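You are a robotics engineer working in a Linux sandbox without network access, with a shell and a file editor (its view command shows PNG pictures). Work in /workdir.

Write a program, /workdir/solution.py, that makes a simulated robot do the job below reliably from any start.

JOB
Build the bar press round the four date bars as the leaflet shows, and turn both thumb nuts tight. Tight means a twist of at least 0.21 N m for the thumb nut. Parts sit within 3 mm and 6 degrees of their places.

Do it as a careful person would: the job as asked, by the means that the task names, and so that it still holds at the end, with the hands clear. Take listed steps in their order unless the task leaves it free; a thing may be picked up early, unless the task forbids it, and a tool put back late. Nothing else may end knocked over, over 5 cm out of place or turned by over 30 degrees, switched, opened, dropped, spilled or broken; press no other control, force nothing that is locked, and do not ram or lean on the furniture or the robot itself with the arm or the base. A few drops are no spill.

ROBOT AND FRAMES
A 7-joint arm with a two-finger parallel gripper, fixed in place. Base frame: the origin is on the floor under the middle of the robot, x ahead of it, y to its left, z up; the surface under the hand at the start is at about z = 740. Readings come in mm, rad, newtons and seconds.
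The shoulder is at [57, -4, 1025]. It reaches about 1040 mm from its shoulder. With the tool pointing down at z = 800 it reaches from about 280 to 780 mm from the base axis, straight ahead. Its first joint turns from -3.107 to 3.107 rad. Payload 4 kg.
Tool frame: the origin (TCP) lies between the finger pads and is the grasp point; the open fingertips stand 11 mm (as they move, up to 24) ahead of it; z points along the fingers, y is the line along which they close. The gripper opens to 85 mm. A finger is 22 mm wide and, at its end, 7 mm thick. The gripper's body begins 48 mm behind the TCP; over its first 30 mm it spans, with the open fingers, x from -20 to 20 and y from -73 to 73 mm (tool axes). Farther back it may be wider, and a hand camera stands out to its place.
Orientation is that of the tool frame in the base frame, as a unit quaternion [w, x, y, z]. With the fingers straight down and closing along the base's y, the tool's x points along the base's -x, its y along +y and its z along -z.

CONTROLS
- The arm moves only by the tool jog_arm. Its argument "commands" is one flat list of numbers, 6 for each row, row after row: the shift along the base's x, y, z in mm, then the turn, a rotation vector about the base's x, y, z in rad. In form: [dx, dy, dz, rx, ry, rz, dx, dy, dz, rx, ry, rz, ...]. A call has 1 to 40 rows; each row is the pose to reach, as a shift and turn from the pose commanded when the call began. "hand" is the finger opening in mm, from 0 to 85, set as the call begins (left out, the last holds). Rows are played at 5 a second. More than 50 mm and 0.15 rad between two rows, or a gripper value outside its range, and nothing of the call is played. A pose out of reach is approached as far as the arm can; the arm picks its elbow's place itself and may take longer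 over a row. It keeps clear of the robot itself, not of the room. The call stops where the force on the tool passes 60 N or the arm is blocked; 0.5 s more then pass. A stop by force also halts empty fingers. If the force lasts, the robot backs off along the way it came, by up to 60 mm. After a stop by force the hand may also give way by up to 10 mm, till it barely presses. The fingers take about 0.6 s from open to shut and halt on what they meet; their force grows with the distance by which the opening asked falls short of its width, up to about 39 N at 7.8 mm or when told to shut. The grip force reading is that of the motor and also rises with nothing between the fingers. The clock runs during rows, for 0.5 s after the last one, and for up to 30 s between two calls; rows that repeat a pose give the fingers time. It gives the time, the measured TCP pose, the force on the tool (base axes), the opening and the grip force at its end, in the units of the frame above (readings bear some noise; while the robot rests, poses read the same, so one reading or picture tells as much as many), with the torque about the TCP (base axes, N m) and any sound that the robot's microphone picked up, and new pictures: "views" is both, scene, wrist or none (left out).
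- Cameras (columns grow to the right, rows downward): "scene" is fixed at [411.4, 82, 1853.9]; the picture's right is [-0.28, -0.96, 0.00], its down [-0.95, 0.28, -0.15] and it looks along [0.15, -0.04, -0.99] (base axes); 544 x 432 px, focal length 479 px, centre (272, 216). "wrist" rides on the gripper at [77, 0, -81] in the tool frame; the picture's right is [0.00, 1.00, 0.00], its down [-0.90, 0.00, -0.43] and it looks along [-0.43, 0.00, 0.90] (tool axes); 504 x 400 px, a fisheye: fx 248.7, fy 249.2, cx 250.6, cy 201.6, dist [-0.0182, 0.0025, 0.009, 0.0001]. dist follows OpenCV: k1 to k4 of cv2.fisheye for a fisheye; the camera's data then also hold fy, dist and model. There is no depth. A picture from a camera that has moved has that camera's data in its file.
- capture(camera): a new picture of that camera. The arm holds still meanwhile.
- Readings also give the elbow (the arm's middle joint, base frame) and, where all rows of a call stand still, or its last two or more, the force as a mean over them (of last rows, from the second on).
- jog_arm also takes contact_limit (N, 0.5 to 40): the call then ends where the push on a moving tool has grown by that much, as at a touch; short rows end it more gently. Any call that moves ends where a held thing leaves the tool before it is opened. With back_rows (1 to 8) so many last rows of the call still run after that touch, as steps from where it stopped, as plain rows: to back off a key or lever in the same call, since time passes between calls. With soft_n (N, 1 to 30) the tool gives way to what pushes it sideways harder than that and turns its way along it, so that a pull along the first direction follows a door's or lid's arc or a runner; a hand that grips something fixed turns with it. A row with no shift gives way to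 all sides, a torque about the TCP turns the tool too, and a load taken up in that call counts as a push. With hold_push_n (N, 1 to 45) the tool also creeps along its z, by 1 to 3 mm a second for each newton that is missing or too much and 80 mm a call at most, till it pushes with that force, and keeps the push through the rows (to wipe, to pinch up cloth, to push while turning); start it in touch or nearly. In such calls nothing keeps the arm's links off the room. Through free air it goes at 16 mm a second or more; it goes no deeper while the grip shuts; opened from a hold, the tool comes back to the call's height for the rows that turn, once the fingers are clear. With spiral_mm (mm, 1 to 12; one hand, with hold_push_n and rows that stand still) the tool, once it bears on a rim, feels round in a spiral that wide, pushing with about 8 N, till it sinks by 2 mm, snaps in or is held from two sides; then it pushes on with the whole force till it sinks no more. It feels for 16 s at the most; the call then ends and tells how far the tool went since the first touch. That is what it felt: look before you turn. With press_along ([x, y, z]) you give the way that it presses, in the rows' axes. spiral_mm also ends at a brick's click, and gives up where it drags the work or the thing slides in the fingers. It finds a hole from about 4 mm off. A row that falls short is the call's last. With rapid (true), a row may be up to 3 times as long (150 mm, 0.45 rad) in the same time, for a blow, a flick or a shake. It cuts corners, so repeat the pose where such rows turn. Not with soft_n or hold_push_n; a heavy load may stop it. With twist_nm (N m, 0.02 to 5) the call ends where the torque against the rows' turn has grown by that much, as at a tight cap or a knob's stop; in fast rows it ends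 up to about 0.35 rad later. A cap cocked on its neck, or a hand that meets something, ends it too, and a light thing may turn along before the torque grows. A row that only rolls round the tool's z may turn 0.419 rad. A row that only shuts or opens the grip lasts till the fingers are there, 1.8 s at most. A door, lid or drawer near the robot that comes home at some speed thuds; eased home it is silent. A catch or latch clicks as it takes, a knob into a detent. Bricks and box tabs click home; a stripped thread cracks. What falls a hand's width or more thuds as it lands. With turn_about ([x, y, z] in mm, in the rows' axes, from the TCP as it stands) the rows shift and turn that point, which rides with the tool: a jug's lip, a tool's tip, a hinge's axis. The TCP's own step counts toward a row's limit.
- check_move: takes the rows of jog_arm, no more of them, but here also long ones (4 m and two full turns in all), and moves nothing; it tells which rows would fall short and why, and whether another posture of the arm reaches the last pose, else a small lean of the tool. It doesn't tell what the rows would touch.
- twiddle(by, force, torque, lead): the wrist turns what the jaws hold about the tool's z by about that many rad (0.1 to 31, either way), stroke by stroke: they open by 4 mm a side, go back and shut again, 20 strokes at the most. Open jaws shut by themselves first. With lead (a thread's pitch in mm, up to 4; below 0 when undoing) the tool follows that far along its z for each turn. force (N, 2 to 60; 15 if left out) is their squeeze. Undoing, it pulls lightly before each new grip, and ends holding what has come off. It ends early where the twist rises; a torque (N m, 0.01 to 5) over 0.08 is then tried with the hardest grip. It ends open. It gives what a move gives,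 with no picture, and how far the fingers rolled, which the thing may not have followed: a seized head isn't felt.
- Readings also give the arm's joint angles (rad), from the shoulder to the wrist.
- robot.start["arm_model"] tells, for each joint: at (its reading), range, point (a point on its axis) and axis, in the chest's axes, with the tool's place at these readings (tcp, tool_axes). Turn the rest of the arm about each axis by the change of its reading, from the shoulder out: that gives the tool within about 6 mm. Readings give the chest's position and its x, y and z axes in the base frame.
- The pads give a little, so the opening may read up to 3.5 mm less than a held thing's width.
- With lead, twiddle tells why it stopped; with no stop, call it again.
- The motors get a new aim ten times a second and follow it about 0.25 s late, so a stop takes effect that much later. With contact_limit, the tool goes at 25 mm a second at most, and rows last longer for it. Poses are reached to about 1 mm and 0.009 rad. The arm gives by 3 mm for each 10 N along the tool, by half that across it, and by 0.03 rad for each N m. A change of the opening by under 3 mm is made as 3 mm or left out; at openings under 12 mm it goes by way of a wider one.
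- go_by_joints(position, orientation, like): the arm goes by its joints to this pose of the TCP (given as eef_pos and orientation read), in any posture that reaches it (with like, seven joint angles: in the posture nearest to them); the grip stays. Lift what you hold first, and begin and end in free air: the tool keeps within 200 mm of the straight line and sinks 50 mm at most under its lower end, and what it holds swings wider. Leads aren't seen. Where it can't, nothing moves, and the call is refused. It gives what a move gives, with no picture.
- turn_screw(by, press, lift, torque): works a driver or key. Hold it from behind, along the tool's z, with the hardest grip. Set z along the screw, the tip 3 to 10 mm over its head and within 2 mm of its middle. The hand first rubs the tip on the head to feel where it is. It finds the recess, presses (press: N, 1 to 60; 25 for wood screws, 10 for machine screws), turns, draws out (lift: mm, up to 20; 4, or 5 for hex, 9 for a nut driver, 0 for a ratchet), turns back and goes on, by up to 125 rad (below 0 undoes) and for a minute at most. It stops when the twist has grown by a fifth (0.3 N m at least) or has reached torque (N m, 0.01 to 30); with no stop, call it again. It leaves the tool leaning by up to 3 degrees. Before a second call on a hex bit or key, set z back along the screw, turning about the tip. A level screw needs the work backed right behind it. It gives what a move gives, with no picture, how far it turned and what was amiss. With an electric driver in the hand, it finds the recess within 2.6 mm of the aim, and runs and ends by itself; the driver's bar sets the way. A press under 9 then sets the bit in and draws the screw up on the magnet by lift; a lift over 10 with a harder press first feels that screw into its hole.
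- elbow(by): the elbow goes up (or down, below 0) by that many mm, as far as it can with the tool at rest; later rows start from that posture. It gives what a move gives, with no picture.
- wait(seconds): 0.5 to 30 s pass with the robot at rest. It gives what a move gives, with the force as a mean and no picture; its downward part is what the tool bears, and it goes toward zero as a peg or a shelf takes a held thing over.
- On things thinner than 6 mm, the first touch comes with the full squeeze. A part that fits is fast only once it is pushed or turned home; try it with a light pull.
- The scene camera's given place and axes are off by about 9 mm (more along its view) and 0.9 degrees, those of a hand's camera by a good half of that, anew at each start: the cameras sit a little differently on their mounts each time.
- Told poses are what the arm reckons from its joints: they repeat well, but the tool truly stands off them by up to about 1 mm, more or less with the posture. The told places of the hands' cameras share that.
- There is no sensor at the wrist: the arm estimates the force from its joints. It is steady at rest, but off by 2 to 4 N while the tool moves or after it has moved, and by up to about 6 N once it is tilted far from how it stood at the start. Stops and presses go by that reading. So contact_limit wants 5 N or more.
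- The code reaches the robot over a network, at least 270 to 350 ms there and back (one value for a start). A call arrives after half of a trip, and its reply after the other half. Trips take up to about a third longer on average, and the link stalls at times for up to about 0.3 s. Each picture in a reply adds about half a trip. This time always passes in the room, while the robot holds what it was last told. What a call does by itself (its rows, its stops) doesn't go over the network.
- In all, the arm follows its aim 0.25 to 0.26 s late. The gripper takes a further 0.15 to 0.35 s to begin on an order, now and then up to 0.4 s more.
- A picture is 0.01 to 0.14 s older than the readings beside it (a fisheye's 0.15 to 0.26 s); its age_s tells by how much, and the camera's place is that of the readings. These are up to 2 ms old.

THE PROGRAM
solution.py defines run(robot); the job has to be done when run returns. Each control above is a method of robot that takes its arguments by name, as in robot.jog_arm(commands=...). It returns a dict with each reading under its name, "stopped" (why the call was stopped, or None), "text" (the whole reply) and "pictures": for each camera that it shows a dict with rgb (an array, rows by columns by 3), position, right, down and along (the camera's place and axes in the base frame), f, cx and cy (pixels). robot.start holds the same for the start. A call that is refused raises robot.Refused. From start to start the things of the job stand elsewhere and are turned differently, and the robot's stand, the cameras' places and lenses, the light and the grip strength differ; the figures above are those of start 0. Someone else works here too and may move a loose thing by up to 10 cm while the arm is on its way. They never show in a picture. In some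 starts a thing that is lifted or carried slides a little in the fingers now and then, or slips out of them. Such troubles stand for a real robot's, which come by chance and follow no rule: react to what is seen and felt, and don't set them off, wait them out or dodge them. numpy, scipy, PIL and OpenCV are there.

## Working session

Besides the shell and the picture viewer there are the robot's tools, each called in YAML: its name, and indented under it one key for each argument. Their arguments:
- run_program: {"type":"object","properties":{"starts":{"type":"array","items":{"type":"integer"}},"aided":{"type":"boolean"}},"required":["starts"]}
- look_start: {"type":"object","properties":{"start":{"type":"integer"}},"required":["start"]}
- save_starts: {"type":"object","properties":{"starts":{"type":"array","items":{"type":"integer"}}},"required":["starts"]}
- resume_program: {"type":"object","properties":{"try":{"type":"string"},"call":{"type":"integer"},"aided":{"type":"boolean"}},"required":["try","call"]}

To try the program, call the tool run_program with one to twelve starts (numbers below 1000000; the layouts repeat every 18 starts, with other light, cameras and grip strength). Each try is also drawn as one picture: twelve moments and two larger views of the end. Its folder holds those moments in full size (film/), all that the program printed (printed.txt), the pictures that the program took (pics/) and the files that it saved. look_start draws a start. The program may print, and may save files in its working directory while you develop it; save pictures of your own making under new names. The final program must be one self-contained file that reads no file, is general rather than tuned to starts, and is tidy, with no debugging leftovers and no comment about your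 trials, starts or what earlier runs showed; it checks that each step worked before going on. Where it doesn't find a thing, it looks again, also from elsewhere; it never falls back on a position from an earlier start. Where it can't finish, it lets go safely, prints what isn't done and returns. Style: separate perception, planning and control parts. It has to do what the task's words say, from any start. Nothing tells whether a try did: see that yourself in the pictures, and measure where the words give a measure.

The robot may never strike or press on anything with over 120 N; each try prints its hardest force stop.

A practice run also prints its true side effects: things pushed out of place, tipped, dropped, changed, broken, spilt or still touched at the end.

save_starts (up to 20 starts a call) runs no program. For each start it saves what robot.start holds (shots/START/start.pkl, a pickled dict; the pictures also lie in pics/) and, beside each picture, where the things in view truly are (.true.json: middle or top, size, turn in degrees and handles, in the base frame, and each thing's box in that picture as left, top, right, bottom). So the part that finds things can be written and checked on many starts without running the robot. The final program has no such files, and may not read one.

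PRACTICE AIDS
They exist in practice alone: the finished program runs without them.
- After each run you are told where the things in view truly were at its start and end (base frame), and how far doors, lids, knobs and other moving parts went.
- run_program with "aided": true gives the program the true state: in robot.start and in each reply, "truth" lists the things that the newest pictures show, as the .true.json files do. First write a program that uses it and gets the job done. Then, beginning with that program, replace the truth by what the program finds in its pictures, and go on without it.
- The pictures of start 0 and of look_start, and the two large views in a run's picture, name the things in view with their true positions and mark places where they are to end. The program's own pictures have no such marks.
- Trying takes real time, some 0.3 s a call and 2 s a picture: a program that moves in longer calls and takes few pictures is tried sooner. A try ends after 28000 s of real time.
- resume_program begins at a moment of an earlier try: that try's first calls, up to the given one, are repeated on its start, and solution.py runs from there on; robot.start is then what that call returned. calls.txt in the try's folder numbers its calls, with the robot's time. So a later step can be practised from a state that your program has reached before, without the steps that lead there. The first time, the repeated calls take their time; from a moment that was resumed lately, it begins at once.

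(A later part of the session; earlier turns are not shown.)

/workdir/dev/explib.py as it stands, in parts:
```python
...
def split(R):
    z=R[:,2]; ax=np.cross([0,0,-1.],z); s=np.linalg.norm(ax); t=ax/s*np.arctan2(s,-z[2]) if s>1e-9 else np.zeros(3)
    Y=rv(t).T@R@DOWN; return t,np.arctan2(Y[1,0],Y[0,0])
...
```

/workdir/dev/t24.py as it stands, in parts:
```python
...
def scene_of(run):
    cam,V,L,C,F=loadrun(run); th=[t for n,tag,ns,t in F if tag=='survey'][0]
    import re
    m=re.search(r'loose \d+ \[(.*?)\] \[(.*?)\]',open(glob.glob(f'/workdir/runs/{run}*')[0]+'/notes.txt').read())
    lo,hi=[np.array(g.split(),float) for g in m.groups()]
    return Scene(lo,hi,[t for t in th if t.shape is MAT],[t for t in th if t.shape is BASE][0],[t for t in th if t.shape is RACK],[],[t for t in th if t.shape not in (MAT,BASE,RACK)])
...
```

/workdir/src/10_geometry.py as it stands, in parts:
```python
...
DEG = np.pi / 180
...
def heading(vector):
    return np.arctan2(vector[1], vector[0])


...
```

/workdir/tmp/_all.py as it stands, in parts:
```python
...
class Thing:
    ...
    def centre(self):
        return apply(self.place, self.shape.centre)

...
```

```bash
cd /workdir; cat src/31_fit.py; sed -n 1,131p src/10_geometry.py; ls src; cat mk.sh nn.sh; ls runs | tail -30
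```

```text
# ======================================================================================================
# Perception: fitting models to the edges in pictures
# ======================================================================================================

@dataclass
class Marks:
    """A model's visible edge points in one view, and the picture's edges that lie across each of them."""
    points: np.ndarray
    slopes: np.ndarray  # pixels across the edge for each mm that the point moves
    swell: np.ndarray  # the same for each mm that the model is too lean all round
    offsets: np.ndarray  # pixels from the point to each of the picture's edges
    strengths: np.ndarray
    across: np.ndarray  # which of the points lie on edges that run across the model

    def motion(self, pivot):
        """Pixels across the edges for each unit of a step in the pivot's frame."""
        turn = pivot[:3, :3]
        return np.hstack([self.slopes @ turn, np.cross(self.points - pivot[:3, 3], self.slopes) @ turn])


def visible_edges(view, thing, screens):
    eye = view.eye[:3, 3]
    edges = thing.shape.edges.moved(thing.place)
    first, second = [((eye - edges.points) * face).sum(1) > 0 for face in (edges.first, edges.second)]
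    edges = edges[np.where(edges.smooth | (thing.shape is BAR), first ^ second, first | second)]
    edges = edges[view.margin(view.pixels(edges.points)) > 4]
    for solid in thing.solids(-0.4 - thing.shape.rounding) + view.hand + screens:
        edges = edges[~solid.hides(eye, edges.points)]
    return edges


def in_the_way(view, thing, others):
    """The solids of those other things that can hide a part of this one."""
    eye = view.eye[:3, 3]

    def cone(some):
        ray = some.centre - eye
        return unit(ray), np.arcsin(min(1, some.shape.span / 2 / np.linalg.norm(ray)))

    axis, angle = cone(thing)
    near = [other for other in others
            if other is not thing and np.arccos(min(1, cone(other)[0] @ axis)) < angle + cone(other)[1]]
    return [solid for other in near for solid in other.solids(-0.4)]


def find_marks(view, thing, others, radius, count):
    """Looks up to radius pixels to both sides of the thing's edges, for the count best edges there."""
    edges = visible_edges(view, thing, in_the_way(view, thing, others))
    if not len(edges.points):
        return Marks(edges.points, edges.points, np.zeros(0), np.zeros((0, count)), np.zeros((0, count)), edges.smooth)
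    pixels = view.pixels(edges.points)
    derivative = np.stack([view.pixels(edges.points + 0.1 * axis) - pixels for axis in (X, Y, Z)], -1) / 0.1
    along = unit(np.einsum("nij,nj->ni", derivative, edges.along))
    across = along[:, ::-1] * (-1, 1)
    slopes = np.einsum("nij,ni->nj", derivative, across)
    swell = ((edges.first + edges.second) * slopes).sum(1) / (1 + (edges.first * edges.second).sum(1))
    outward = np.where(swell < 0, -1, 1)[:, None]
    across, slopes = across * outward, slopes * outward

    steps = np.arange(-radius - 2, radius + 2.1, 0.5)
    line = pixels[:, None] + steps[:, None] * across[:, None]
    light = sum(view.at(line + side * along[:, None]) for side in (-1.2, 0, 1.2)) / 3
    change = light[:, 2:] - light[:, :-2]
    change = np.linalg.norm(change - 0.5 * change.mean(-1, keepdims=True), axis=-1)
    before, middle, after = change[:, 2:-4], change[:, 3:-3], change[:, 4:-2]
    offsets = steps[4:-4] + np.clip(0.25 * (before - after) / np.minimum(before - 2 * middle + after, -1e-9), -1, 1)

    tone = tones(light) - view.wood()
    colour = likeness(thing.shape.colour, tone)
    inside, outside = colour[:, :-8], colour[:, 8:]
    sight = view.eye[:3, 3] - edges.points
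    crease = ((sight * edges.first).sum(1) > 0) & ((sight * edges.second).sum(1) > 0)
    suits = np.where(crease[:, None], 0.15 + 0.425 * (inside + outside), (0.15 + 0.85 * inside) * (1 - 0.35 * outside))
    if thing.shape is BAR:  # a speckle has brown beyond it, the bar's outline has not
        beyond = [likeness("brown", tones(view.at(line + far * across[:, None])) - view.wood()) for far in (4, 6, 8)]
        suits = suits * (1 - 0.7 * np.mean(beyond, axis=0)[:, 4:-4])
    strengths = edge_strength(tone[:, 7:-1] - tone[:, 1:-7]) * suits * ((middle >= before) & (middle > after))
    best = np.argsort(-strengths, axis=1)[:, :count]
    offsets, strengths = np.take_along_axis(offsets, best, 1), np.take_along_axis(strengths, best, 1)
    return Marks(edges.points, slopes, np.abs(swell), offsets, strengths, np.abs(edges.along @ thing.place[:3, 0]) < 0.7)


def agreement(motion, offsets, strengths, steps, width):
    """For each step and mark: the weight of the edge that suits it best, and the way left to that edge."""
    gaps = offsets.astype(np.float32) - (steps @ motion.T).astype(np.float32)[..., None]
    weights = strengths.astype(np.float32) / (1 + (gaps / np.float32(width)) ** 2) ** 2
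    best = weights.argmax(-1)[..., None]
    return np.take_along_axis(weights, best, -1)[..., 0], np.take_along_axis(gaps, best, -1)[..., 0]


def best_step(motion, offsets, strengths, spread, so_far, widths, tries):
    """The step that lays most marks onto edges, climbing from many starts within the spread."""
    steps = np.random.default_rng(0).normal(size=(tries, len(spread))) * spread - so_far
    steps[0] = 0
    products = (motion[:, :, None] * motion[:, None]).reshape(len(motion), -1)

    def keep_best(count, width, every=1):
        weights, _ = agreement(motion[::every], offsets[::every], strengths[::every], steps, width)
        return steps[np.argsort((((steps + so_far) / spread) ** 2).sum(1) / 2 - every * weights.sum(1))[:count]]

    steps = keep_best(32, widths[0], 1 + len(motion) // 120)
    for width in widths:
        for _ in range(3):
            weights, gaps = agreement(motion, offsets, strengths, steps, width)
            weights = weights * 2 / width ** 2
            curvature = (weights @ products).reshape(len(steps), len(spread), -1) + np.diag(spread ** -2.0)
            pull = (weights * gaps) @ motion - (steps + so_far) / spread ** 2
            steps = steps + np.linalg.solve(curvature, pull[..., None])[..., 0]
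        steps = keep_best(max(1, len(steps) // 2), width)
    return steps[0]


def spread_of(shift, height, lean, turn):
    """How far a guess may be off: sideways and in height in mm, in lean and about z in degrees."""
    return np.array([shift, shift, height, lean * DEG, lean * DEG, turn * DEG]) + 1e-5


def stacked(marks):
    return np.vstack([m.offsets for m in marks]), np.vstack([m.strengths for m in marks])


def fit(things, views, spread, others=(), pivot=None):
    """Moves the things, as one rigid body, onto the views' edges. Gives them anew, each with its score.

    The spread holds in the pivot's frame, or else in the base's axes about the first thing's centre.
    """
    pivot = pose(things[0].centre) if pivot is None else pivot
    others = [other for other in others if other not in things]
    scale = max(view.camera.lens["f"] / np.linalg.norm(view.eye[:3, 3] - pivot[:3, 3]) for view in views)
    wide = int(np.clip(2 * scale * max(spread[:3].max(), spread[3:].max() * things[0].shape.size.max() / 2), 4, 24))
    total = np.zeros(6)
    for radius, widths, tries in ((wide, (max(2, wide / 4), 2, 1.3), 1500), (4, (1.5, 1), 1), (2, (1,), 1)):
        moved = [Thing(thing.shape, nudged(thing.place, pivot, total)) for thing in things]
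        marks = [find_marks(view, thing, moved + others, radius, 2 + radius // 5) for thing in moved for view in views]
        motion = np.vstack([np.column_stack([m.motion(pivot @ pose(total[:3])), m.swell]) for m in marks])
        if len(motion) < 10:
            return moved
        step = best_step(motion, *stacked(marks), np.append(spread, 0.2), np.append(total, 0), widths, tries)
        total = total + step[:6]
    weights = agreement(motion, *stacked(marks), step[None], 2.0)[0][0]
    ends = np.cumsum([len(m.points) for m in marks])[len(views) - 1::len(views)]
    across = np.concatenate([m.across for m in marks])
    return [Thing(thing.shape, nudged(thing.place, pivot, total), own.sum() / (len(own) + 5), len(own),
                  own[which].sum() / (which.sum() + 5))
            for thing, own, which in zip(things, np.split(weights, ends), np.split(across, ends))]


def joint_score(things):
    return sum(thing.score * thing.seen for thing in things) / (sum(thing.seen for thing in things) + 5)


def calibrate(camera, base, views):
    """Finds the camera's true place on the tool, and with it the base's place, from views of the base."""
    plate = Shape("plate of the base", BASE.colour, BASE.solids[:1])
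    plate.edges = plate.edges[plate.edges.points[:, 2] > BASE_TOP - 0.1]
    spread = np.concatenate([spread_of(8, 0, 0, 2), spread_of(5, 5, 0.5, 0.5)])
    total = np.zeros(12)
    place = base.place
    for shape, radius, widths, tries in ((plate, 24, (10, 6, 4), 300), (plate, 10, (4, 3, 2), 1),
                                         (BASE, 4, (2, 1), 1), (BASE, 2, (1,), 1)):
        marks = [find_marks(view, Thing(shape, place), [], radius, 2 + radius // 5) for view in views]
        motion = np.vstack([np.hstack([m.motion(place), -m.motion(view.eye)]) for m, view in zip(marks, views)])
        step = best_step(motion, *stacked(marks), spread, total, widths, tries)
        total = total + step
        place = base.place @ pose(total[:3], total[3:6])
        camera.mount = camera.told_mount @ pose(total[6:9], total[9:])
    return Thing(BASE, place, float(agreement(motion, *stacked(marks), step[None], 2.0)[0].mean()))


"""Builds the bar press round four date bars and turns both thumb nuts tight.

The file has five parts: geometry, models of the things, perception (hand camera only), planning and
control. Lengths are in mm and angles in rad. A "place" is a 4x4 matrix from a thing's frame to the
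robot's base frame.
"""
import functools
import itertools
from dataclasses import dataclass, field, replace

import cv2
import numpy as np
from scipy import ndimage
from scipy.optimize import linprog, minimize
from scipy.spatial.transform import Rotation

# ======================================================================================================
# Geometry
# ======================================================================================================

X, Y, Z = np.eye(3)
DEG = np.pi / 180


def pose(position=(0, 0, 0), turn=(0, 0, 0)):
    """A place from a position and a rotation vector or matrix."""
    turn = np.asarray(turn, float)
    place = np.eye(4)
    place[:3, :3] = turn if turn.ndim == 2 else cv2.Rodrigues(turn)[0]
    place[:3, 3] = position
    return place


def inverse(place):
    return pose(-place[:3, :3].T @ place[:3, 3], place[:3, :3].T)


def apply(place, points):
    return np.asarray(points, float) @ place[:3, :3].T + place[:3, 3]


def shifted(place, by):
    return pose(by) @ place


def nudged(place, pivot, step):
    """The place after a shift step[:3] and a turn step[3:], both given in the pivot's frame."""
    return pivot @ pose(step[:3], step[3:6]) @ inverse(pivot) @ place


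def rotation_vector(place):
    return Rotation.from_matrix(place[:3, :3]).as_rotvec()


def tilt(place):
    """The angle between the frame's z axis and the vertical."""
    return np.arccos(np.clip(place[2, 2], -1, 1))


def heading(vector):
    return np.arctan2(vector[1], vector[0])


def wrap(angle):
    return (angle + np.pi) % (2 * np.pi) - np.pi


def unit(vectors):
    return vectors / (np.linalg.norm(vectors, axis=-1, keepdims=True) + 1e-12)


def turn_between(a, b):
    """The rotation vector that takes the unit vector a to b by the shortest way."""
    axis = np.cross(a, b)
    return unit(axis) * np.arctan2(np.linalg.norm(axis), a @ b)


def ramp(value, zero, one):
    return np.clip((value - zero) / (one - zero), 0, 1)


@dataclass
class Solid:
    """A box, or a cylinder along z, round the origin of its place."""
    place: np.ndarray
    half: np.ndarray
    round: bool = False

    def moved(self, place, grow=0.0):
        return Solid(place @ self.place, self.half + grow, self.round)

    def distance(self, points):
        """The points' distances from the surface, below zero inside."""
        local = np.abs((points - self.place[:3, 3]) @ self.place[:3, :3])
        if self.round:
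            beyond = np.stack([np.hypot(local[:, 0], local[:, 1]) - self.half[0], local[:, 2] - self.half[2]], 1)
        else:
            beyond = local - self.half
        return np.linalg.norm(np.maximum(beyond, 0), axis=1) + np.minimum(beyond.max(1), 0)

    def hides(self, eye, points):
        """Which of the points it hides from the eye."""
        start = (eye - self.place[:3, 3]) @ self.place[:3, :3]
        rays = (points - eye) @ self.place[:3, :3] + 1e-9
        low, high = (-self.half - start) / rays, (self.half - start) / rays
        enter, leave = np.minimum(low, high).max(1), np.maximum(low, high).min(1)
        if self.round:
            square = (rays[:, :2] ** 2).sum(1)
            nearest = -(rays[:, :2] @ start[:2]) / square
            chord = np.sqrt(np.maximum(nearest ** 2 - (start[:2] @ start[:2] - self.half[0] ** 2) / square, 0))
            enter, leave = np.maximum(enter, nearest - chord), np.minimum(leave, nearest + chord)
        return np.maximum(enter, 0) < np.minimum(leave, 1)

    def surface(self, spacing):
        """Points that cover its surface."""
        counts = np.ceil(2 * self.half / spacing).astype(int) + 1
        grid = np.stack(np.meshgrid(*[np.linspace(-1, 1, n) for n in counts]), -1).reshape(-1, 3)
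        grid = grid[np.abs(grid).max(1) > 0.999]
        if self.round:
            grid[:, :2] = unit(grid[:, :2]) * np.abs(grid[:, :2]).max(1, keepdims=True)
        return apply(self.place, grid * self.half)


def box(length, width, bottom, top, x=0.0, y=0.0):
    return Solid(pose((x, y, (bottom + top) / 2)), np.array([length, width, top - bottom]) / 2)


def post(diameter, bottom, top, x=0.0, y=0.0):
    return Solid(pose((x, y, (bottom + top) / 2)), np.array([diameter, diameter, top - bottom]) / 2, True)


10_geometry.py
20_models.py
30_camera.py
31_fit.py
32_find.py
40_plan.py
50_arm.py
60_job.py
#!/bin/bash
cd /workdir; cat src/[0-8]*.py > solution.py; [ "$1" = final ] || cat dev/dbg.py >> solution.py; python3 -c "import solution"; wc -l solution.py
#!/bin/bash
# nn.sh run from to [all]: notes between calls
f=$(ls -d /workdir/runs/$1*/notes.txt | head -1)
awk -v a=${2:-0} -v b=${3:-99999} -v all=${4:-} '{n=$1; gsub(/[\[\]]/,"",n); if(n+0>=a && n+0<=b && (all!="" || $0 ~ /^\[/)) print}' $f | sed 's/  */ /g; s/\[ /[/g; s/ \]/]/g; s/.views.: .wrist./W/; s/.contact_limit./cl/' | cut -c1-${W:-190}
018_start4
018_start48
019_start22
019_start3
019_start4
020_start4
021_start54
021_start57
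021_start58
021_start59
021_start60
021_start62
021_start65
021_start66
021_start67
021_start68
021_start70
021_start71
022_start54
022_start57
022_start58
022_start59
022_start60
022_start62
022_start65
022_start66
022_start67
022_start68
022_start70
022_start71
```

```bash
cd /workdir; for f in runs/0{14,15,16,17,21,22}*/notes.txt; do awk -v f=$(basename $(dirname $f)) '/=====/{k=$3} /plan cost/{if(k=="bar") print f, $0}' $f; done | sed 's/  */ /g; s/\[ /[/g; s/ \]/]/g' | awk '{for(i=1;i<=NF;i++) if($i=="lean"){a[++n]=$(i+1)}; if(a[1]!=a[2]) print; n=0}' | cut -c1-150 | head -40; ls runs | cut -c1-3 | uniq -c | tr '\n' ' '
```

```text
014_start4 [334] plan cost 1.3 open 85 at [-0. -3.63 8.31] lean 65.0 tool lean 25.0 [-0.69 -1.17 -0.] 0.2s
014_start7 [199] plan cost 27.5 open 50 at [18. 0. 14.] lean 8.0 tool lean 11.0 None 2.3s
015_start6 [198] plan cost 15.3 open 47 at [0. 0. 12.] lean 0.0 tool lean 5.0 None 7.4s
016_start37 [189] plan cost 17.9 open 48 at [-18. -0. 10.] lean 0.0 tool lean 5.0 27 None 4.1s
016_start37 [207] plan cost 40.4 open 52 at [0. 0. 12.] lean 24.0 tool lean 21.0 27 None 1.3s
016_start43 [199] plan cost 17.8 open 50 at [0. 0. 10.] lean 0.0 tool lean 7.0 27 None 7.2s
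016_start43 [217] plan cost 28.4 open 52 at [-6. 0. 10.] lean 8.0 tool lean 12.0 27 None 4.2s
016_start46 [273] plan cost 15.3 open 85 at [0. 0.82 10.57] lean 55.0 tool lean 35.0 75.0 [0. 0. 1.] 0.4s
016_start46 [292] plan cost 67.0 open 38 at [2.4 -6.58 10.] lean 90.0 tool lean 20.0 20.0 [-0. 1. -0.] 0.3s
016_start46 [306] plan cost 14.5 open 85 at [0. 0.82 9.43] lean 125.0 tool lean 35.0 75.0 [-0. -0. -1.] 0.3s
016_start48 [282] plan cost 42.8 open 52 at [-6. -0. 12.] lean 24.0 tool lean 21.0 27 None 1.8s
016_start51 [208] plan cost 13.8 open 48 at [0. 0. 10.] lean 0.0 tool lean 6.0 27 None 2.8s
021_start62 [208] plan cost 7.0 open 45 at [0. 0. 10.] lean 0.0 tool lean 9.0 27 None 0.3s
021_start66 [198] plan cost 40.8 open 52 at [0. 0. 12.] lean 24.0 tool lean 22.0 27 None 1.4s
021_start67 [214] plan cost 10.1 open 45 at [0. 0. 10.] lean 0.0 tool lean 10.0 27 None 2.1s
021_start71 [198] plan cost 14.6 open 48 at [0. 0. 10.] lean 0.0 tool lean 3.0 27 None 3.3s
021_start71 [200] plan cost 18.3 open 50 at [0. 0. 10.] lean 0.0 tool lean 5.0 27 None 3.8s
022_start58 [213] plan cost 6.3 open 45 at [0. 0. 10.] lean 0.0 tool lean 9.0 27 None 1.8s
022_start58 [242] plan cost 10.4 open 85 at [0. 3.15 13.82] lean 23.0 tool lean 20.0 75.0 [0. 0. 1.] 0.7s
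022_start58 [257] plan cost 11.6 open 85 at [0. 3.56 13.49] lean 38.0 tool lean 10.0 75.0 [0. 0. 1.] 1.1s
022_start58 [313] plan cost 6.9 open 45 at [0. 0. 10.] lean 0.0 tool lean 15.0 27 None 3.0s
022_start58 [383] plan cost 8.1 open 45 at [0. 0. 10.] lean 0.0 tool lean 26.0 27 None 2.7s
022_start58 [423] plan cost 8.1 open 45 at [0. 0. 10.] lean 0.0 tool lean 26.0 27 None 2.9s
022_start58 [425] plan cost 8.1 open 45 at [0. 0. 10.] lean 0.0 tool lean 27.0 27 None 3.3s
022_start58 [428] plan cost 8.1 open 45 at [0. 0. 10.] lean 0.0 tool lean 26.0 27 None 3.7s
022_start58 [481] plan cost 8.3 open 45 at [0. 0. 10.] lean 0.0 tool lean 31.0 27 None 3.3s
022_start58 [484] plan cost 8.2 open 45 at [0. 0. 10.] lean 0.0 tool lean 28.0 27 None 3.4s
022_start58 [488] plan cost 8.2 open 45 at [0. 0. 10.] lean 0.0 tool lean 27.0 27 None 3.3s
022_start58 [542] plan cost 25.2 open 45 at [30.3 -0. 17.13] lean 11.0 tool lean 29.0 27.0 [0. 0. 1.] 66.7s
022_start58 [557] plan cost 8.2 open 45 at [0. 0. 10.] lean 0.0 tool lean 28.0 27 None 3.9s
022_start60 [269] plan cost 14.9 open 85 at [0. 0.82 9.43] lean 125.0 tool lean 35.0 75.0 [-0. -0. -1.] 1.3s
022_start60 [282] plan cost 18.5 open 85 at [-0. 0.57 9.18] lean 145.0 tool lean 55.0 75.0 [-0. -0. -1.] 1.8s
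022_start60 [284] plan cost 18.4 open 85 at [0. 0.57 9.18] lean 145.0 tool lean 55.0 75.0 [-0. -0. -1.] 1.7s
022_start60 [287] plan cost 18.4 open 85 at [-0. 0.57 9.18] lean 145.0 tool lean 55.0 75.0 [-0. -0. -1.] 1.8s
022_start62 [406] plan cost 35.4 open 52 at [0. 0. 15.] lean 0.0 tool lean 20.0 27 None 14.7s
022_start62 [460] plan cost 7.2 open 45 at [0. 0. 10.] lean 0.0 tool lean 9.0 27 None 0.4s
022_start66 [432] plan cost 30.2 open 47 at [-0. 0. 15.] lean 24.0 tool lean 25.0 27 None 3.5s
022_start67 [228] plan cost 6.1 open 45 at [0. 0. 10.] lean 0.0 tool lean 10.0 27 None 1.5s
022_start67 [262] plan cost 7.1 open 45 at [0. 0. 10.] lean 0.0 tool lean 7.0 27 None 2.0s
022_start67 [287] plan cost 7.1 open 45 at [0. 0. 10.] lean 0.0 tool lean 7.0 27 None 1.8s
      1 002       1 003       3 004       1 005       1 006       1 007       1 008       1 009       1 010      12 011       1 012       3 013       3 014       3 015       8 016       3 018       3 019       1 020      12 021      12 022 awk: fatal: cannot open file `runs/017*/notes.txt' for reading: No such file or directory
```

```bash
cd /workdir; cat dev/t24.py; cat dev/h.py; cat dev/ed.py
```

```text
from h import *
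import sys
def scene_of(run):
    cam,V,L,C,F=loadrun(run); th=[t for n,tag,ns,t in F if tag=='survey'][0]
    import re
    m=re.search(r'loose \d+ \[(.*?)\] \[(.*?)\]',open(glob.glob(f'/workdir/runs/{run}*')[0]+'/notes.txt').read())
    lo,hi=[np.array(g.split(),float) for g in m.groups()]
    return Scene(lo,hi,[t for t in th if t.shape is MAT],[t for t in th if t.shape is BASE][0],[t for t in th if t.shape is RACK],[],[t for t in th if t.shape not in (MAT,BASE,RACK)])
if __name__=='__main__':
  rng=np.random.default_rng(int(sys.argv[2]) if len(sys.argv)>2 else 0)
  for run in ('015_start6','015_start3','015_start7','014_start4','014_start5'):
   for name in sys.argv[1].split(','):
    sc=scene_of(run); flip=name.endswith('!'); shape=SH[name.rstrip('!')]
    for s in PARTS:
        if s is shape: break
        for seat in all_seats(sc,s): sc.built.append(Thing(s,seat))
        sc.loose=[t for t in sc.loose if t.shape is not s]
    part=[t for t in sc.loose if t.shape is shape][0]; sc.loose.remove(part)
    while True:
        p=sc.rested(Thing(shape,pose((*rng.uniform(sc.low+40,sc.high-40),760),Z*rng.uniform(0,7))@pose(turn=X*np.pi/(1 if flip else 2))))
        if abs(p.centre[1])<400 and not any(overlap(p,o) for o in sc.loose+sc.press+sc.racks): break
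    out=f'{run} {name} {p.centre.round()}'
    for k in range(5):
        t=time.time(); sc.loose.append(p); pick=plan_pick(sc,p); sc.loose.remove(p)
        if not pick: out+=' NONE'; break
        if pick.up is None: out+=' direct'; break
        pl=spare_place(sc,shape,pick.grip,pick.handling.width,pick.up)
        if pl is None: out+=' NOPLACE'; break
        p=right_way_up(sc.rested(Thing(shape,pl)))
        out+=f' | w{pick.handling.width:.0f} c{pick.cost:.0f} l{tilt(pick.tool@DOWN)/DEG:.0f}>{tilt(pl@inverse(pick.grip)@DOWN)/DEG:.0f} n{turns_needed(shape,pick.up)} {p.centre[:2].round()} {time.time()-t:.0f}s'
    print(out)
"""offline harness: exec the src pieces"""
import glob, pickle, sys, time, os
os.environ['OMP_NUM_THREADS']='1'; os.environ['OPENBLAS_NUM_THREADS']='1'
_src=''.join(open(f).read() for f in sorted(glob.glob('/workdir/src/[0-8]*.py')))
open('/workdir/tmp/_all.py','w').write(_src)
sys.path.insert(0,'/workdir/tmp')
from _all import *
import _all
np.set_printoptions(suppress=True,linewidth=200,precision=2)
SURV=[18,19,20,22,25,26,27,28,30,31,33,35]
def load(path):
    L=pickle.load(open(path,'rb')); cam=Camera(L[0]); vs=[]
    for r in L:
        if 'wrist' in r.get('pictures',{}):
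            v=View(cam,r); v.r=r; v.rgb=r['pictures']['wrist']['rgb']; vs.append(v)
    return cam,vs,L
def truths(L):
    tr=[]
    for r in L:
        for t in r.get('truth',[]):
            if not any(q['name']==t['name'] and np.linalg.norm(np.subtract(q['centre'],t['centre']))<6 for q in tr): tr.append(t)
    return tr
def desc(t): return f"{t.shape.name:6s} {t.centre[0]:6.1f} {t.centre[1]:6.1f} {t.centre[2]:5.1f} yaw {heading(t.place[:3,0])/DEG:6.1f} tilt {tilt(t.place)/DEG:4.1f} s {t.score:.2f}"
COL={'mat':(255,255,255),'base':(255,0,255),'wall':(0,255,0),'plate':(255,0,0),'bar':(0,255,255),'block':(255,255,0),'beam':(255,0,255),'spacer':(0,255,0),'nut':(0,0,255)}
def show(v,things,scale=2,crop=None,label=True,others=None,r=12):
    x0,y0,x1,y1=crop or (0,0,504,400)
    im=cv2.resize(v.rgb[y0:y1,x0:x1],None,fx=scale,fy=scale,interpolation=cv2.INTER_CUBIC)
    for t in things:
        P=v.pixels(visible_edges(v,t,in_the_way(v,t,things if others is None else others)).points); c=COL.get(t.shape.name,(255,0,255))
        for u in P: cv2.circle(im,(int(((u[0]-x0+.5)*scale-.5)*16),int(((u[1]-y0+.5)*scale-.5)*16)),r,c,-1,cv2.LINE_AA,4)
        if len(P) and label: u=(P.mean(0)-(x0,y0))*scale; cv2.putText(im,f'{t.score*100:.0f}',(int(u[0])-8,int(u[1])),0,.45,c,1,cv2.LINE_AA)
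    return im
def around(v,t,things=None,size=(120,90),scale=3,**kw):
    c=np.clip(v.pixels(t.centre).astype(int),np.array(size)//2,np.array([504,400])-np.array(size)//2)
    return show(v,things or [t],scale,(c[0]-size[0]//2,c[1]-size[1]//2,c[0]+size[0]//2,c[1]+size[1]//2),**kw)
def save(ims,path,cols=2):
    if not isinstance(ims,list): ims=[ims]; cols=1
    h=max(i.shape[0] for i in ims); w=max(i.shape[1] for i in ims); rows=(len(ims)+cols-1)//cols
    W=np.zeros((rows*h,cols*w,3),np.uint8)
    for k,i in enumerate(ims): W[(k//cols)*h:(k//cols)*h+i.shape[0],(k%cols)*w:(k%cols)*w+i.shape[1]]=i
    cv2.imwrite(path,W[...,::-1])

SH={s.name:s for s in (MAT,RACK,BASE,WALL,PLATE,BAR,BLOCK,BEAM,SPACER,NUT)}
def loadrun(d):
    d=glob.glob(f'/workdir/runs/{d}*')[0] if not d.startswith('/') else d
    cam,vs,L=load(d+'/log.pkl'); C,F,S=pickle.load(open(d+'/dbg.pkl','rb'))
    cam.mount=S['mount']; cam.wood=S['wood']; V={v.r['n']:v for v in vs}
    F=[(n,tag,ns,[Thing(SH[a],b,c) for a,b,c in th]) for n,tag,ns,th in F]
    return cam,V,L,C,F
def sub(p,*pairs):
    p='/workdir/'+p; s=open(p).read()
    for a,b in pairs:
        assert s.count(a)==1,(p,a,s.count(a))
        s=s.replace(a,b)
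    open(p,'w').write(s)
def cut(p,start,end,new):
    p='/workdir/'+p; s=open(p).read(); assert s.count(start)==1,(start,s.count(start))
    i=s.index(start); j=s.index(end,i+1) if end else len(s)
    open(p,'w').write(s[:i]+new+s[j:])
```

```bash
cd /workdir; ./nn.sh 016_start37 205 214 a | cut -c1-170; echo; ./nn.sh 016_start43 215 224 a | cut -c1-170; cat runs/016_start37/printed.txt | tail -5; ls runs/016_start37
```

```text
 205 jog 587s [-19.76 -56.79 0.74] {W} -> [585.7, -19.3, 879.3] l[-0.23 0.12] y-109.1 F[0.5, 1.1, 0.4] g33.2/0.0 q7 1.225 
[205] press True moved [-0.15 0.41 -0.19] base 660.1 36.5 791.2 y160.0 t0.3 s0.64
[205] speckle 20.0
[205] speckle 20.0
[205] SEATED bar 611.2 54.3 760.6 y-109.7 t0.3 s0.00 off [0. 0. 0.] | true d[-0.79 2.3 -0.41] y162 t0
[205] ===== bar
 206 jog 592s [99.7 553.49 7.49] {W, 'hand': 60} -> [685.7, 534.6, 886.5] l[15.65 -18.25] y-171.2 F[-1.1, -1.3, 0.1] g59.8/0.0 q7 -0.487 
 207 jog 594s [12.98 -89.42 -2.29] {W, 'hand': 60} -> [698.5, 445.6, 885.1] l[9. -13.43] y-172.0 F[0.6, -0.7, 0.0] g59.8/0.0 q7 -0.408 
[207] settle bar 705.4 506.7 759.9 y7.5 t20.3 s0.77 | true d[-1.57 0.73 4.92] y-81 t17
[207] plan cost 40.4 open 52 at [0. 0. 12.] lean 24.0 tool lean 21.0 27 None 1.3s
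 208 jog 598s [-9.85 60.6 -2.85] {'hand': 51.7} -> [689.7, 504.7, 880.4] l[5.81 -22.61] y-163.7 F[0.8, 0.5, 0.3] g52.1/0.1 q7 -0.431 
 209 jog 603s [-1.05 1.5 -76.42] {W, cl: 8} -> [687.8, 508.0, 806.4] l[4.47 -21.02] y-164.0 F[1.1, -1.5, 0.0] g52.1/0.0 q7 -0.459 
[209] settle bar 705.1 507.3 758.0 y7.8 t19.7 s0.71 | true d[-1.93 1.31 2.96] y-81 t17
 210 jog 607s [8.73 0.04 -24.66] {cl: 6} -> [695.9, 507.6, 781.0] l[4.43 -19.96] y-164.0 F[0.3, -0.3, -0.2] g52.1/0.0 q7 -0.452 
 211 jog 609s [0. 0. 0.] {'hand': 24.3} -> [695.7, 508.7, 783.0] l[4.53 -19.95] y-164.1 F[-0.1, -0.2, 3.4] g27.3/7.7 q7 -0.452 
 212 jog 610s [0. 0. 20.] -> [696.1, 507.2, 800.8] l[4.42 -19.85] y-164.0 F[0.7, -0.8, 0.0] g27.3/7.6 q7 -0.449 
 213 jog 612s [0. 0. 94.13] -> [696.2, 507.2, 895.0] l[7.25 -23.23] y-163.9 F[0.9, -1.3, -0.4] g27.3/8.1 q7 -0.428 
 214 jog 616s [10.01 -498.64 -3.23] {W} -> [705.1, 91.5, 892.9] l[20.15 -10.43] y-118.6 F[-0.4, -0.9, 0.1] g24.1/0.0 q7 1.171 stopped in row 12: the held thing left the t
[214] TROUBLE the arm didn't get there: stopped in row 12: the held thing left the tool; the commanded pose is now the measured one

 215 jog 622s [-58.93 10.66 0.3] {W} -> [440.6, 36.7, 879.5] l[0.12 0.1] y169.7 F[-0.7, 1.9, 0.2] g32.3/0.1 q7 -0.553 
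[215] press True moved [-0.27 0.11 -0.07] base 508.3 77.5 791.0 y79.6 t0.1 s0.64
[215] speckle 20.0
[215] speckle 20.0
[215] SEATED bar 499.2 25.6 760.9 y169.3 t0.1 s0.00 off [0. 0. 0.] | true d[0.2 -0.38 -0.13] y78 t0
[215] ===== bar
 216 jog 626s [177.98 497.13 5.94] {W, 'hand': 60} -> [618.0, 533.5, 885.5] l[10.13 -10.62] y167.2 F[-1.0, 1.3, -0.2] g60.9/0.1 q7 -1.086 
 217 jog 628s [-19.65 -87.37 -5.94] {W, 'hand': 60} -> [598.7, 446.2, 880.1] l[1.34 -1.42] y166.8 F[-0.9, 2.0, 1.4] g60.5/0.0 q7 -1.019 
[217] settle bar 626.3 501.4 755.2 y167.6 t14.4 s0.67 | true d[-0.72 0.42 -0.81] y76 t17
[217] plan cost 28.4 open 52 at [-6. 0. 10.] lean 8.0 tool lean 12.0 27 None 4.2s
 218 jog 634s [24.81 53.04 2.81] {'hand': 51.7} -> [623.6, 499.8, 881.5] l[3.51 -11.37] y170.1 F[-0.2, 1.6, 0.6] g51.7/0.0 q7 -1.026 
 219 jog 639s [-0.09 -0.56 -81.32] {W, cl: 8} -> [623.4, 498.7, 800.8] l[3.51 -11.37] y170.1 F[0.0, 1.4, 1.3] g51.7/0.0 q7 -1.084 
[219] settle bar 626.5 501.3 755.2 y167.2 t14.4 s0.69 | true d[-0.45 0.28 -0.81] y76 t17
 220 jog 642s [4.71 1.81 -22.22] {cl: 6} -> [627.7, 500.3, 778.6] l[3.7 -11.39] y169.7 F[-1.8, 1.8, 0.8] g51.7/0.3 q7 -1.087 
 221 jog 644s [0. 0. 0.] {'hand': 24.3} -> [627.9, 500.8, 780.2] l[3.69 -11.52] y169.7 F[-0.2, 1.7, 2.7] g27.5/14.1 q7 -1.087 
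 222 jog 646s [0. 0. 20.] -> [628.4, 500.4, 799.0] l[3.69 -11.52] y169.7 F[-0.4, 1.0, -1.9] g27.5/13.8 q7 -1.077 
 223 jog 648s [0. 0. 95.37] -> [627.8, 500.9, 894.1] l[3.69 -11.52] y169.7 F[0.1, 1.4, -1.5] g27.5/13.5 q7 -1.018 
 224 jog 651s [-107.01 -372.45 -2.62] {W} -> [520.9, 127.8, 891.5] l[-1.66 -7.79] y169.2 F[-1.5, 2.1, 0.4] g27.5/13.7 q7 -0.817 
[224] held bar 517.7 127.7 866.4 y168.7 t0.4 s0.36 d [-0.56 0.56 -0.05] [-0.17 -0.09 0.45] | true d[-1.29 0.74 -0.65] y77 t19
[224] press True moved [0.72 0.47 0.57] base 508.9 77.9 791.6 y79.5 t0.1 s0.64
the arm didn't get there: stopped in row 12: the held thing left the tool; the commanded pose is now the measured one; looking again
The press is built and both nuts are tight.
calls 437 pics 198 robot s 1582.0 real 2165 cpu 113
calls.txt
dbg.pkl
film
film.png
log.pkl
notes.txt
pics
printed.txt
solution.py
```

```bash
cd /workdir; grep -H NUTDIAG runs/02*/notes.txt | sed 's/runs.//; s/.notes.txt//; s/NUTDIAG//' | cut -c1-420 | head -12; echo; grep ' twi ' runs/022_start65/notes.txt | cut -c1-330 | sed 's/  */ /g' | awk '{ $0=gensub(/-> \[[^]]*\] l\[[^]]*\]/,"",1); print}' | sed 's/.lead.: 1.2, //; s/TEXT.*//' | head -14
```

```text
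022_start57:[934]  yaw None | 0.12 STOP r0 t0.08,0.26,0.13 f19.7 yaw None | 0.21 STOP r33 t-0.02,0.09,-0.01 f19.5 yaw None | 0.27 no r34 t0.2,0.16,0.3 f19.4 yaw None | 0.33 no r34 t0.1,0.21,0.45 f19.6 yaw None | 0.45 no r34 t-0.05,0.12,0.29 f20.3 yaw None | 0.7 no r34 t0.04,0.1,0.23 f19.9 yaw None
022_start57:[975]  yaw None | 0.12 STOP r0 t0.02,0.18,0.14 f19.3 yaw None | 0.21 no r34 t0.09,0.04,0.17 f19.5 yaw None | 0.27 STOP r5 t0.02,-0.01,0.05 f20.1 yaw None | 0.33 no r34 t0.05,0.05,0.32 f19.4 yaw None | 0.45 no r34 t0.14,0.19,0.22 f19.3 yaw None | 0.7 no r34 t0.04,0.08,0.27 f20.3 yaw None
022_start59:[940]  yaw None | 0.12 STOP r3 t0.08,0.08,-0.34 f31.5 yaw None | 0.21 STOP r12 t-0.04,0.07,-0.15 f30.7 yaw None | 0.27 STOP r12 t0.0,-0.09,-0.31 f30.4 yaw None | 0.33 STOP r13 t-0.04,-0.29,-0.11 f31.2 yaw None | 0.45 STOP r14 t-0.05,0.03,0.16 f30.8 yaw None | 0.7 no r34 t-0.01,0.04,0.12 f30.8 yaw None
022_start60:[624]  yaw None | 0.12 STOP r13 t0.1,-0.16,-0.23 f30.6 yaw None | 0.21 STOP r13 t0.05,-0.09,-0.12 f30.8 yaw None | 0.27 STOP r13 t0.21,0.17,-0.08 f30.8 yaw None | 0.33 STOP r13 t0.11,0.2,0.18 f30.6 yaw None | 0.45 STOP r15 t0.16,0.22,0.12 f30.7 yaw None | 0.7 no r34 t0.1,0.27,0.25 f30.4 yaw None
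022_start62:[735]  yaw None | 0.12 STOP r1 t-0.06,0.05,-0.34 f37.9 yaw None | 0.21 STOP r1 t-0.03,0.01,-0.23 f37.3 yaw None | 0.27 STOP r1 t-0.04,-0.19,-0.28 f37.6 yaw None | 0.33 STOP r2 t-0.04,-0.01,-0.05 f37.9 yaw None | 0.45 STOP r3 t-0.05,-0.15,-0.04 f37.6 yaw None | 0.7 no r34 t0.01,0.1,-0.11 f38.1 yaw None
022_start62:[776]  yaw None | 0.12 STOP r-0 t-0.07,0.09,0.03 f37.6 yaw None | 0.21 STOP r0 t0.07,0.12,0.12 f37.5 yaw None | 0.27 STOP r1 t0.07,0.22,0.01 f37.7 yaw None | 0.33 STOP r1 t-0.18,-0.17,-0.02 f37.7 yaw None | 0.45 STOP r2 t-0.06,0.04,-0.04 f37.9 yaw None | 0.7 STOP r10 t-0.02,-0.17,-0.12 f37.6 yaw None
022_start65:[721]  yaw None | 0.12 STOP r1 t-0.02,0.1,-0.05 f23.2 yaw None | 0.21 STOP r7 t0.09,-0.01,0.03 f22.9 yaw None | 0.27 STOP r21 t0.16,0.15,0.02 f22.3 yaw None | 0.33 STOP r21 t0.02,-0.01,0.0 f22.6 yaw None | 0.45 no r34 t0.16,0.13,0.26 f22.8 yaw None | 0.7 no r34 t0.2,0.18,0.49 f22.7 yaw None

 512 twi 1686s {'by': 31, 'torque': 0.3, 'force': 15}  y-6.5 F[-0.5, 0.9, 1.4] g44.0/0.1 q7 -3.07 16.406 
 513 twi 1759s {'by': 15.3, 'torque': 0.3, 'force': 15}  y18.5 F[-1.6, 0.5, 1.5] g44.0/0.1 q7 -2.759 15.254 
 534 twi 1886s {'by': 31, 'torque': 0.3, 'force': 15}  y12.7 F[-1.2, 1.2, 0.2] g44.0/0.0 q7 -2.763 15.533 
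 535 twi 1958s {'by': 16.1, 'torque': 0.3, 'force': 15}  y12.5 F[-1.4, -0.5, 0.2] g44.0/0.1 q7 -2.777 15.708 
 543 twi 1989s {'by': 2.5, 'torque': 0.3, 'force': 60}  y63.1 F[-1.1, 0.8, 1.3] g44.8/0.0 q7 -2.169 2.513 
 548 twi 2010s {'by': 2.5, 'torque': 0.3, 'force': 60}  y46.4 F[-0.1, 1.3, -0.1] g44.0/0.1 q7 -2.236 2.513 
 554 twi 2036s {'by': 2.5, 'torque': 0.3, 'force': 60}  y63.1 F[-1.3, 1.8, -0.1] g45.2/0.1 q7 -2.164 2.513 
 559 twi 2072s {'by': 2.5, 'torque': 0.3, 'force': 60}  y82.9 F[0.0, -0.8, 0.3] g44.0/0.0 q7 -1.663 the twist at the wrist rose to the torque asked for 2.286 
 564 twi 2096s {'by': 2.5, 'torque': 0.3, 'force': 60}  y63.8 F[-0.9, 1.6, -1.1] g43.2/0.1 q7 -2.143 2.513 
 569 twi 2129s {'by': 2.5, 'torque': 0.3, 'force': 60}  y118.4 F[-0.4, 0.7, -0.7] g44.0/0.0 q7 -1.115 the twist at the wrist rose to the torque asked for 1.92 
 574 twi 2155s {'by': 2.5, 'torque': 0.3, 'force': 60}  y-169.8 F[0.7, 0.6, -0.7] g45.2/0.1 q7 -0.312 the twist at the wrist rose to the torque asked for 0.192 
 579 twi 2184s {'by': 2.5, 'torque': 0.3, 'force': 60}  y38.9 F[-0.6, 1.5, 0.5] g44.0/0.0 q7 -2.372 2.513 
 585 twi 2210s {'by': 2.5, 'torque': 0.3, 'force': 60}  y63.8 F[-0.1, -1.2, 0.3] g45.2/0.1 q7 -2.161 2.513 
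 590 twi 2241s {'by': 2.5, 'torque': 0.3, 'force': 60}  y47.8 F[-1.8, 0.8, 0.0] g44.0/0.1 q7 -2.217 2.513 
```

```bash
cd /workdir/dev; cat > t50.py <<'E'
from t24 import *
for d in sorted(glob.glob('/workdir/runs/021*')+glob.glob('/workdir/runs/016*')):
    r=os.path.basename(d)
    try: sc=scene_of(r)
    except Exception as e: print(r,'-'); continue
    f=lambda t:f"{t.centre[0]:.0f},{t.centre[1]:.0f},{heading(t.place[:3,0])/DEG%180:.0f}"
    print(r[4:], int(r.split('start')[1])%18, sc.low.round(), sc.high.round(), 'mats',[f(t) for t in sc.mats],'rack',f(sc.racks[0]),'base',f(sc.base))
E
python3 t50.py
```

```text
016_start36 -
start37 1 [ 440. -490.] [835. 550.] mats ['648,-218,0', '644,371,0'] rack 657,371,90 base 672,36,158
start38 2 [ 302. -497.] [691. 544.] mats ['497,370,180', '497,-220,180'] rack 507,370,90 base 467,94,30
start43 7 [ 352. -490.] [781. 544.] mats ['545,368,179', '548,-219,0'] rack 554,369,89 base 509,78,79
start45 9 [ 402. -542.] [816. 504.] mats ['598,320,180', '598,-270,180'] rack 608,319,90 base 636,20,170
start46 10 [ 452. -498.] [848. 553.] mats ['648,-219,0', '647,370,180'] rack 658,370,90 base 646,128,3
start48 12 [ 349. -440.] [758. 608.] mats ['547,420,0', '549,-163,12'] rack 559,420,90 base 524,114,162
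start51 15 [ 350. -642.] [758. 397.] mats ['549,219,180', '548,-377,0'] rack 558,219,90 base 540,-62,111
start54 0 [ 451. -545.] [852. 508.] mats ['643,-260,4', '648,321,0'] rack 658,321,90 base 670,46,167
start57 3 [ 306. -485.] [708. 560.] mats ['497,370,180', '500,-243,4'] rack 507,370,90 base 470,88,126
start58 4 [ 360. -554.] [784. 493.] mats ['549,-270,0', '549,319,0'] rack 559,320,90 base 530,0,10
start59 5 [ 398. -554.] [802. 494.] mats ['603,-276,179', '600,320,0'] rack 608,320,90 base 574,21,172
start60 6 [ 354. -539.] [763. 478.] mats ['549,320,180', '546,-263,5'] rack 558,320,90 base 523,38,154
start62 8 [ 448. -592.] [854. 448.] mats ['652,-335,177', '646,269,0'] rack 658,270,90 base 659,-11,89
start65 11 [ 402. -450.] [805. 604.] mats ['604,-168,6', '598,419,180'] rack 608,420,90 base 563,162,154
start66 12 [ 352. -449.] [763. 602.] mats ['549,420,180', '548,-163,12'] rack 558,420,90 base 524,113,161
start67 13 [ 394. -548.] [817. 500.] mats ['598,-269,180', '597,320,0'] rack 608,320,90 base 572,36,161
start68 14 [ 397. -450.] [814. 594.] mats ['604,-190,178', '596,419,0'] rack 608,420,90 base 639,90,165
start70 16 [ 445. -548.] [840. 508.] mats ['640,-279,180', '642,324,1'] rack 654,324,91 base 597,9,56
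start71 17 [ 402. -503.] [816. 556.] mats ['598,-219,180', '596,369,0'] rack 608,370,90 base 585,68,46
```

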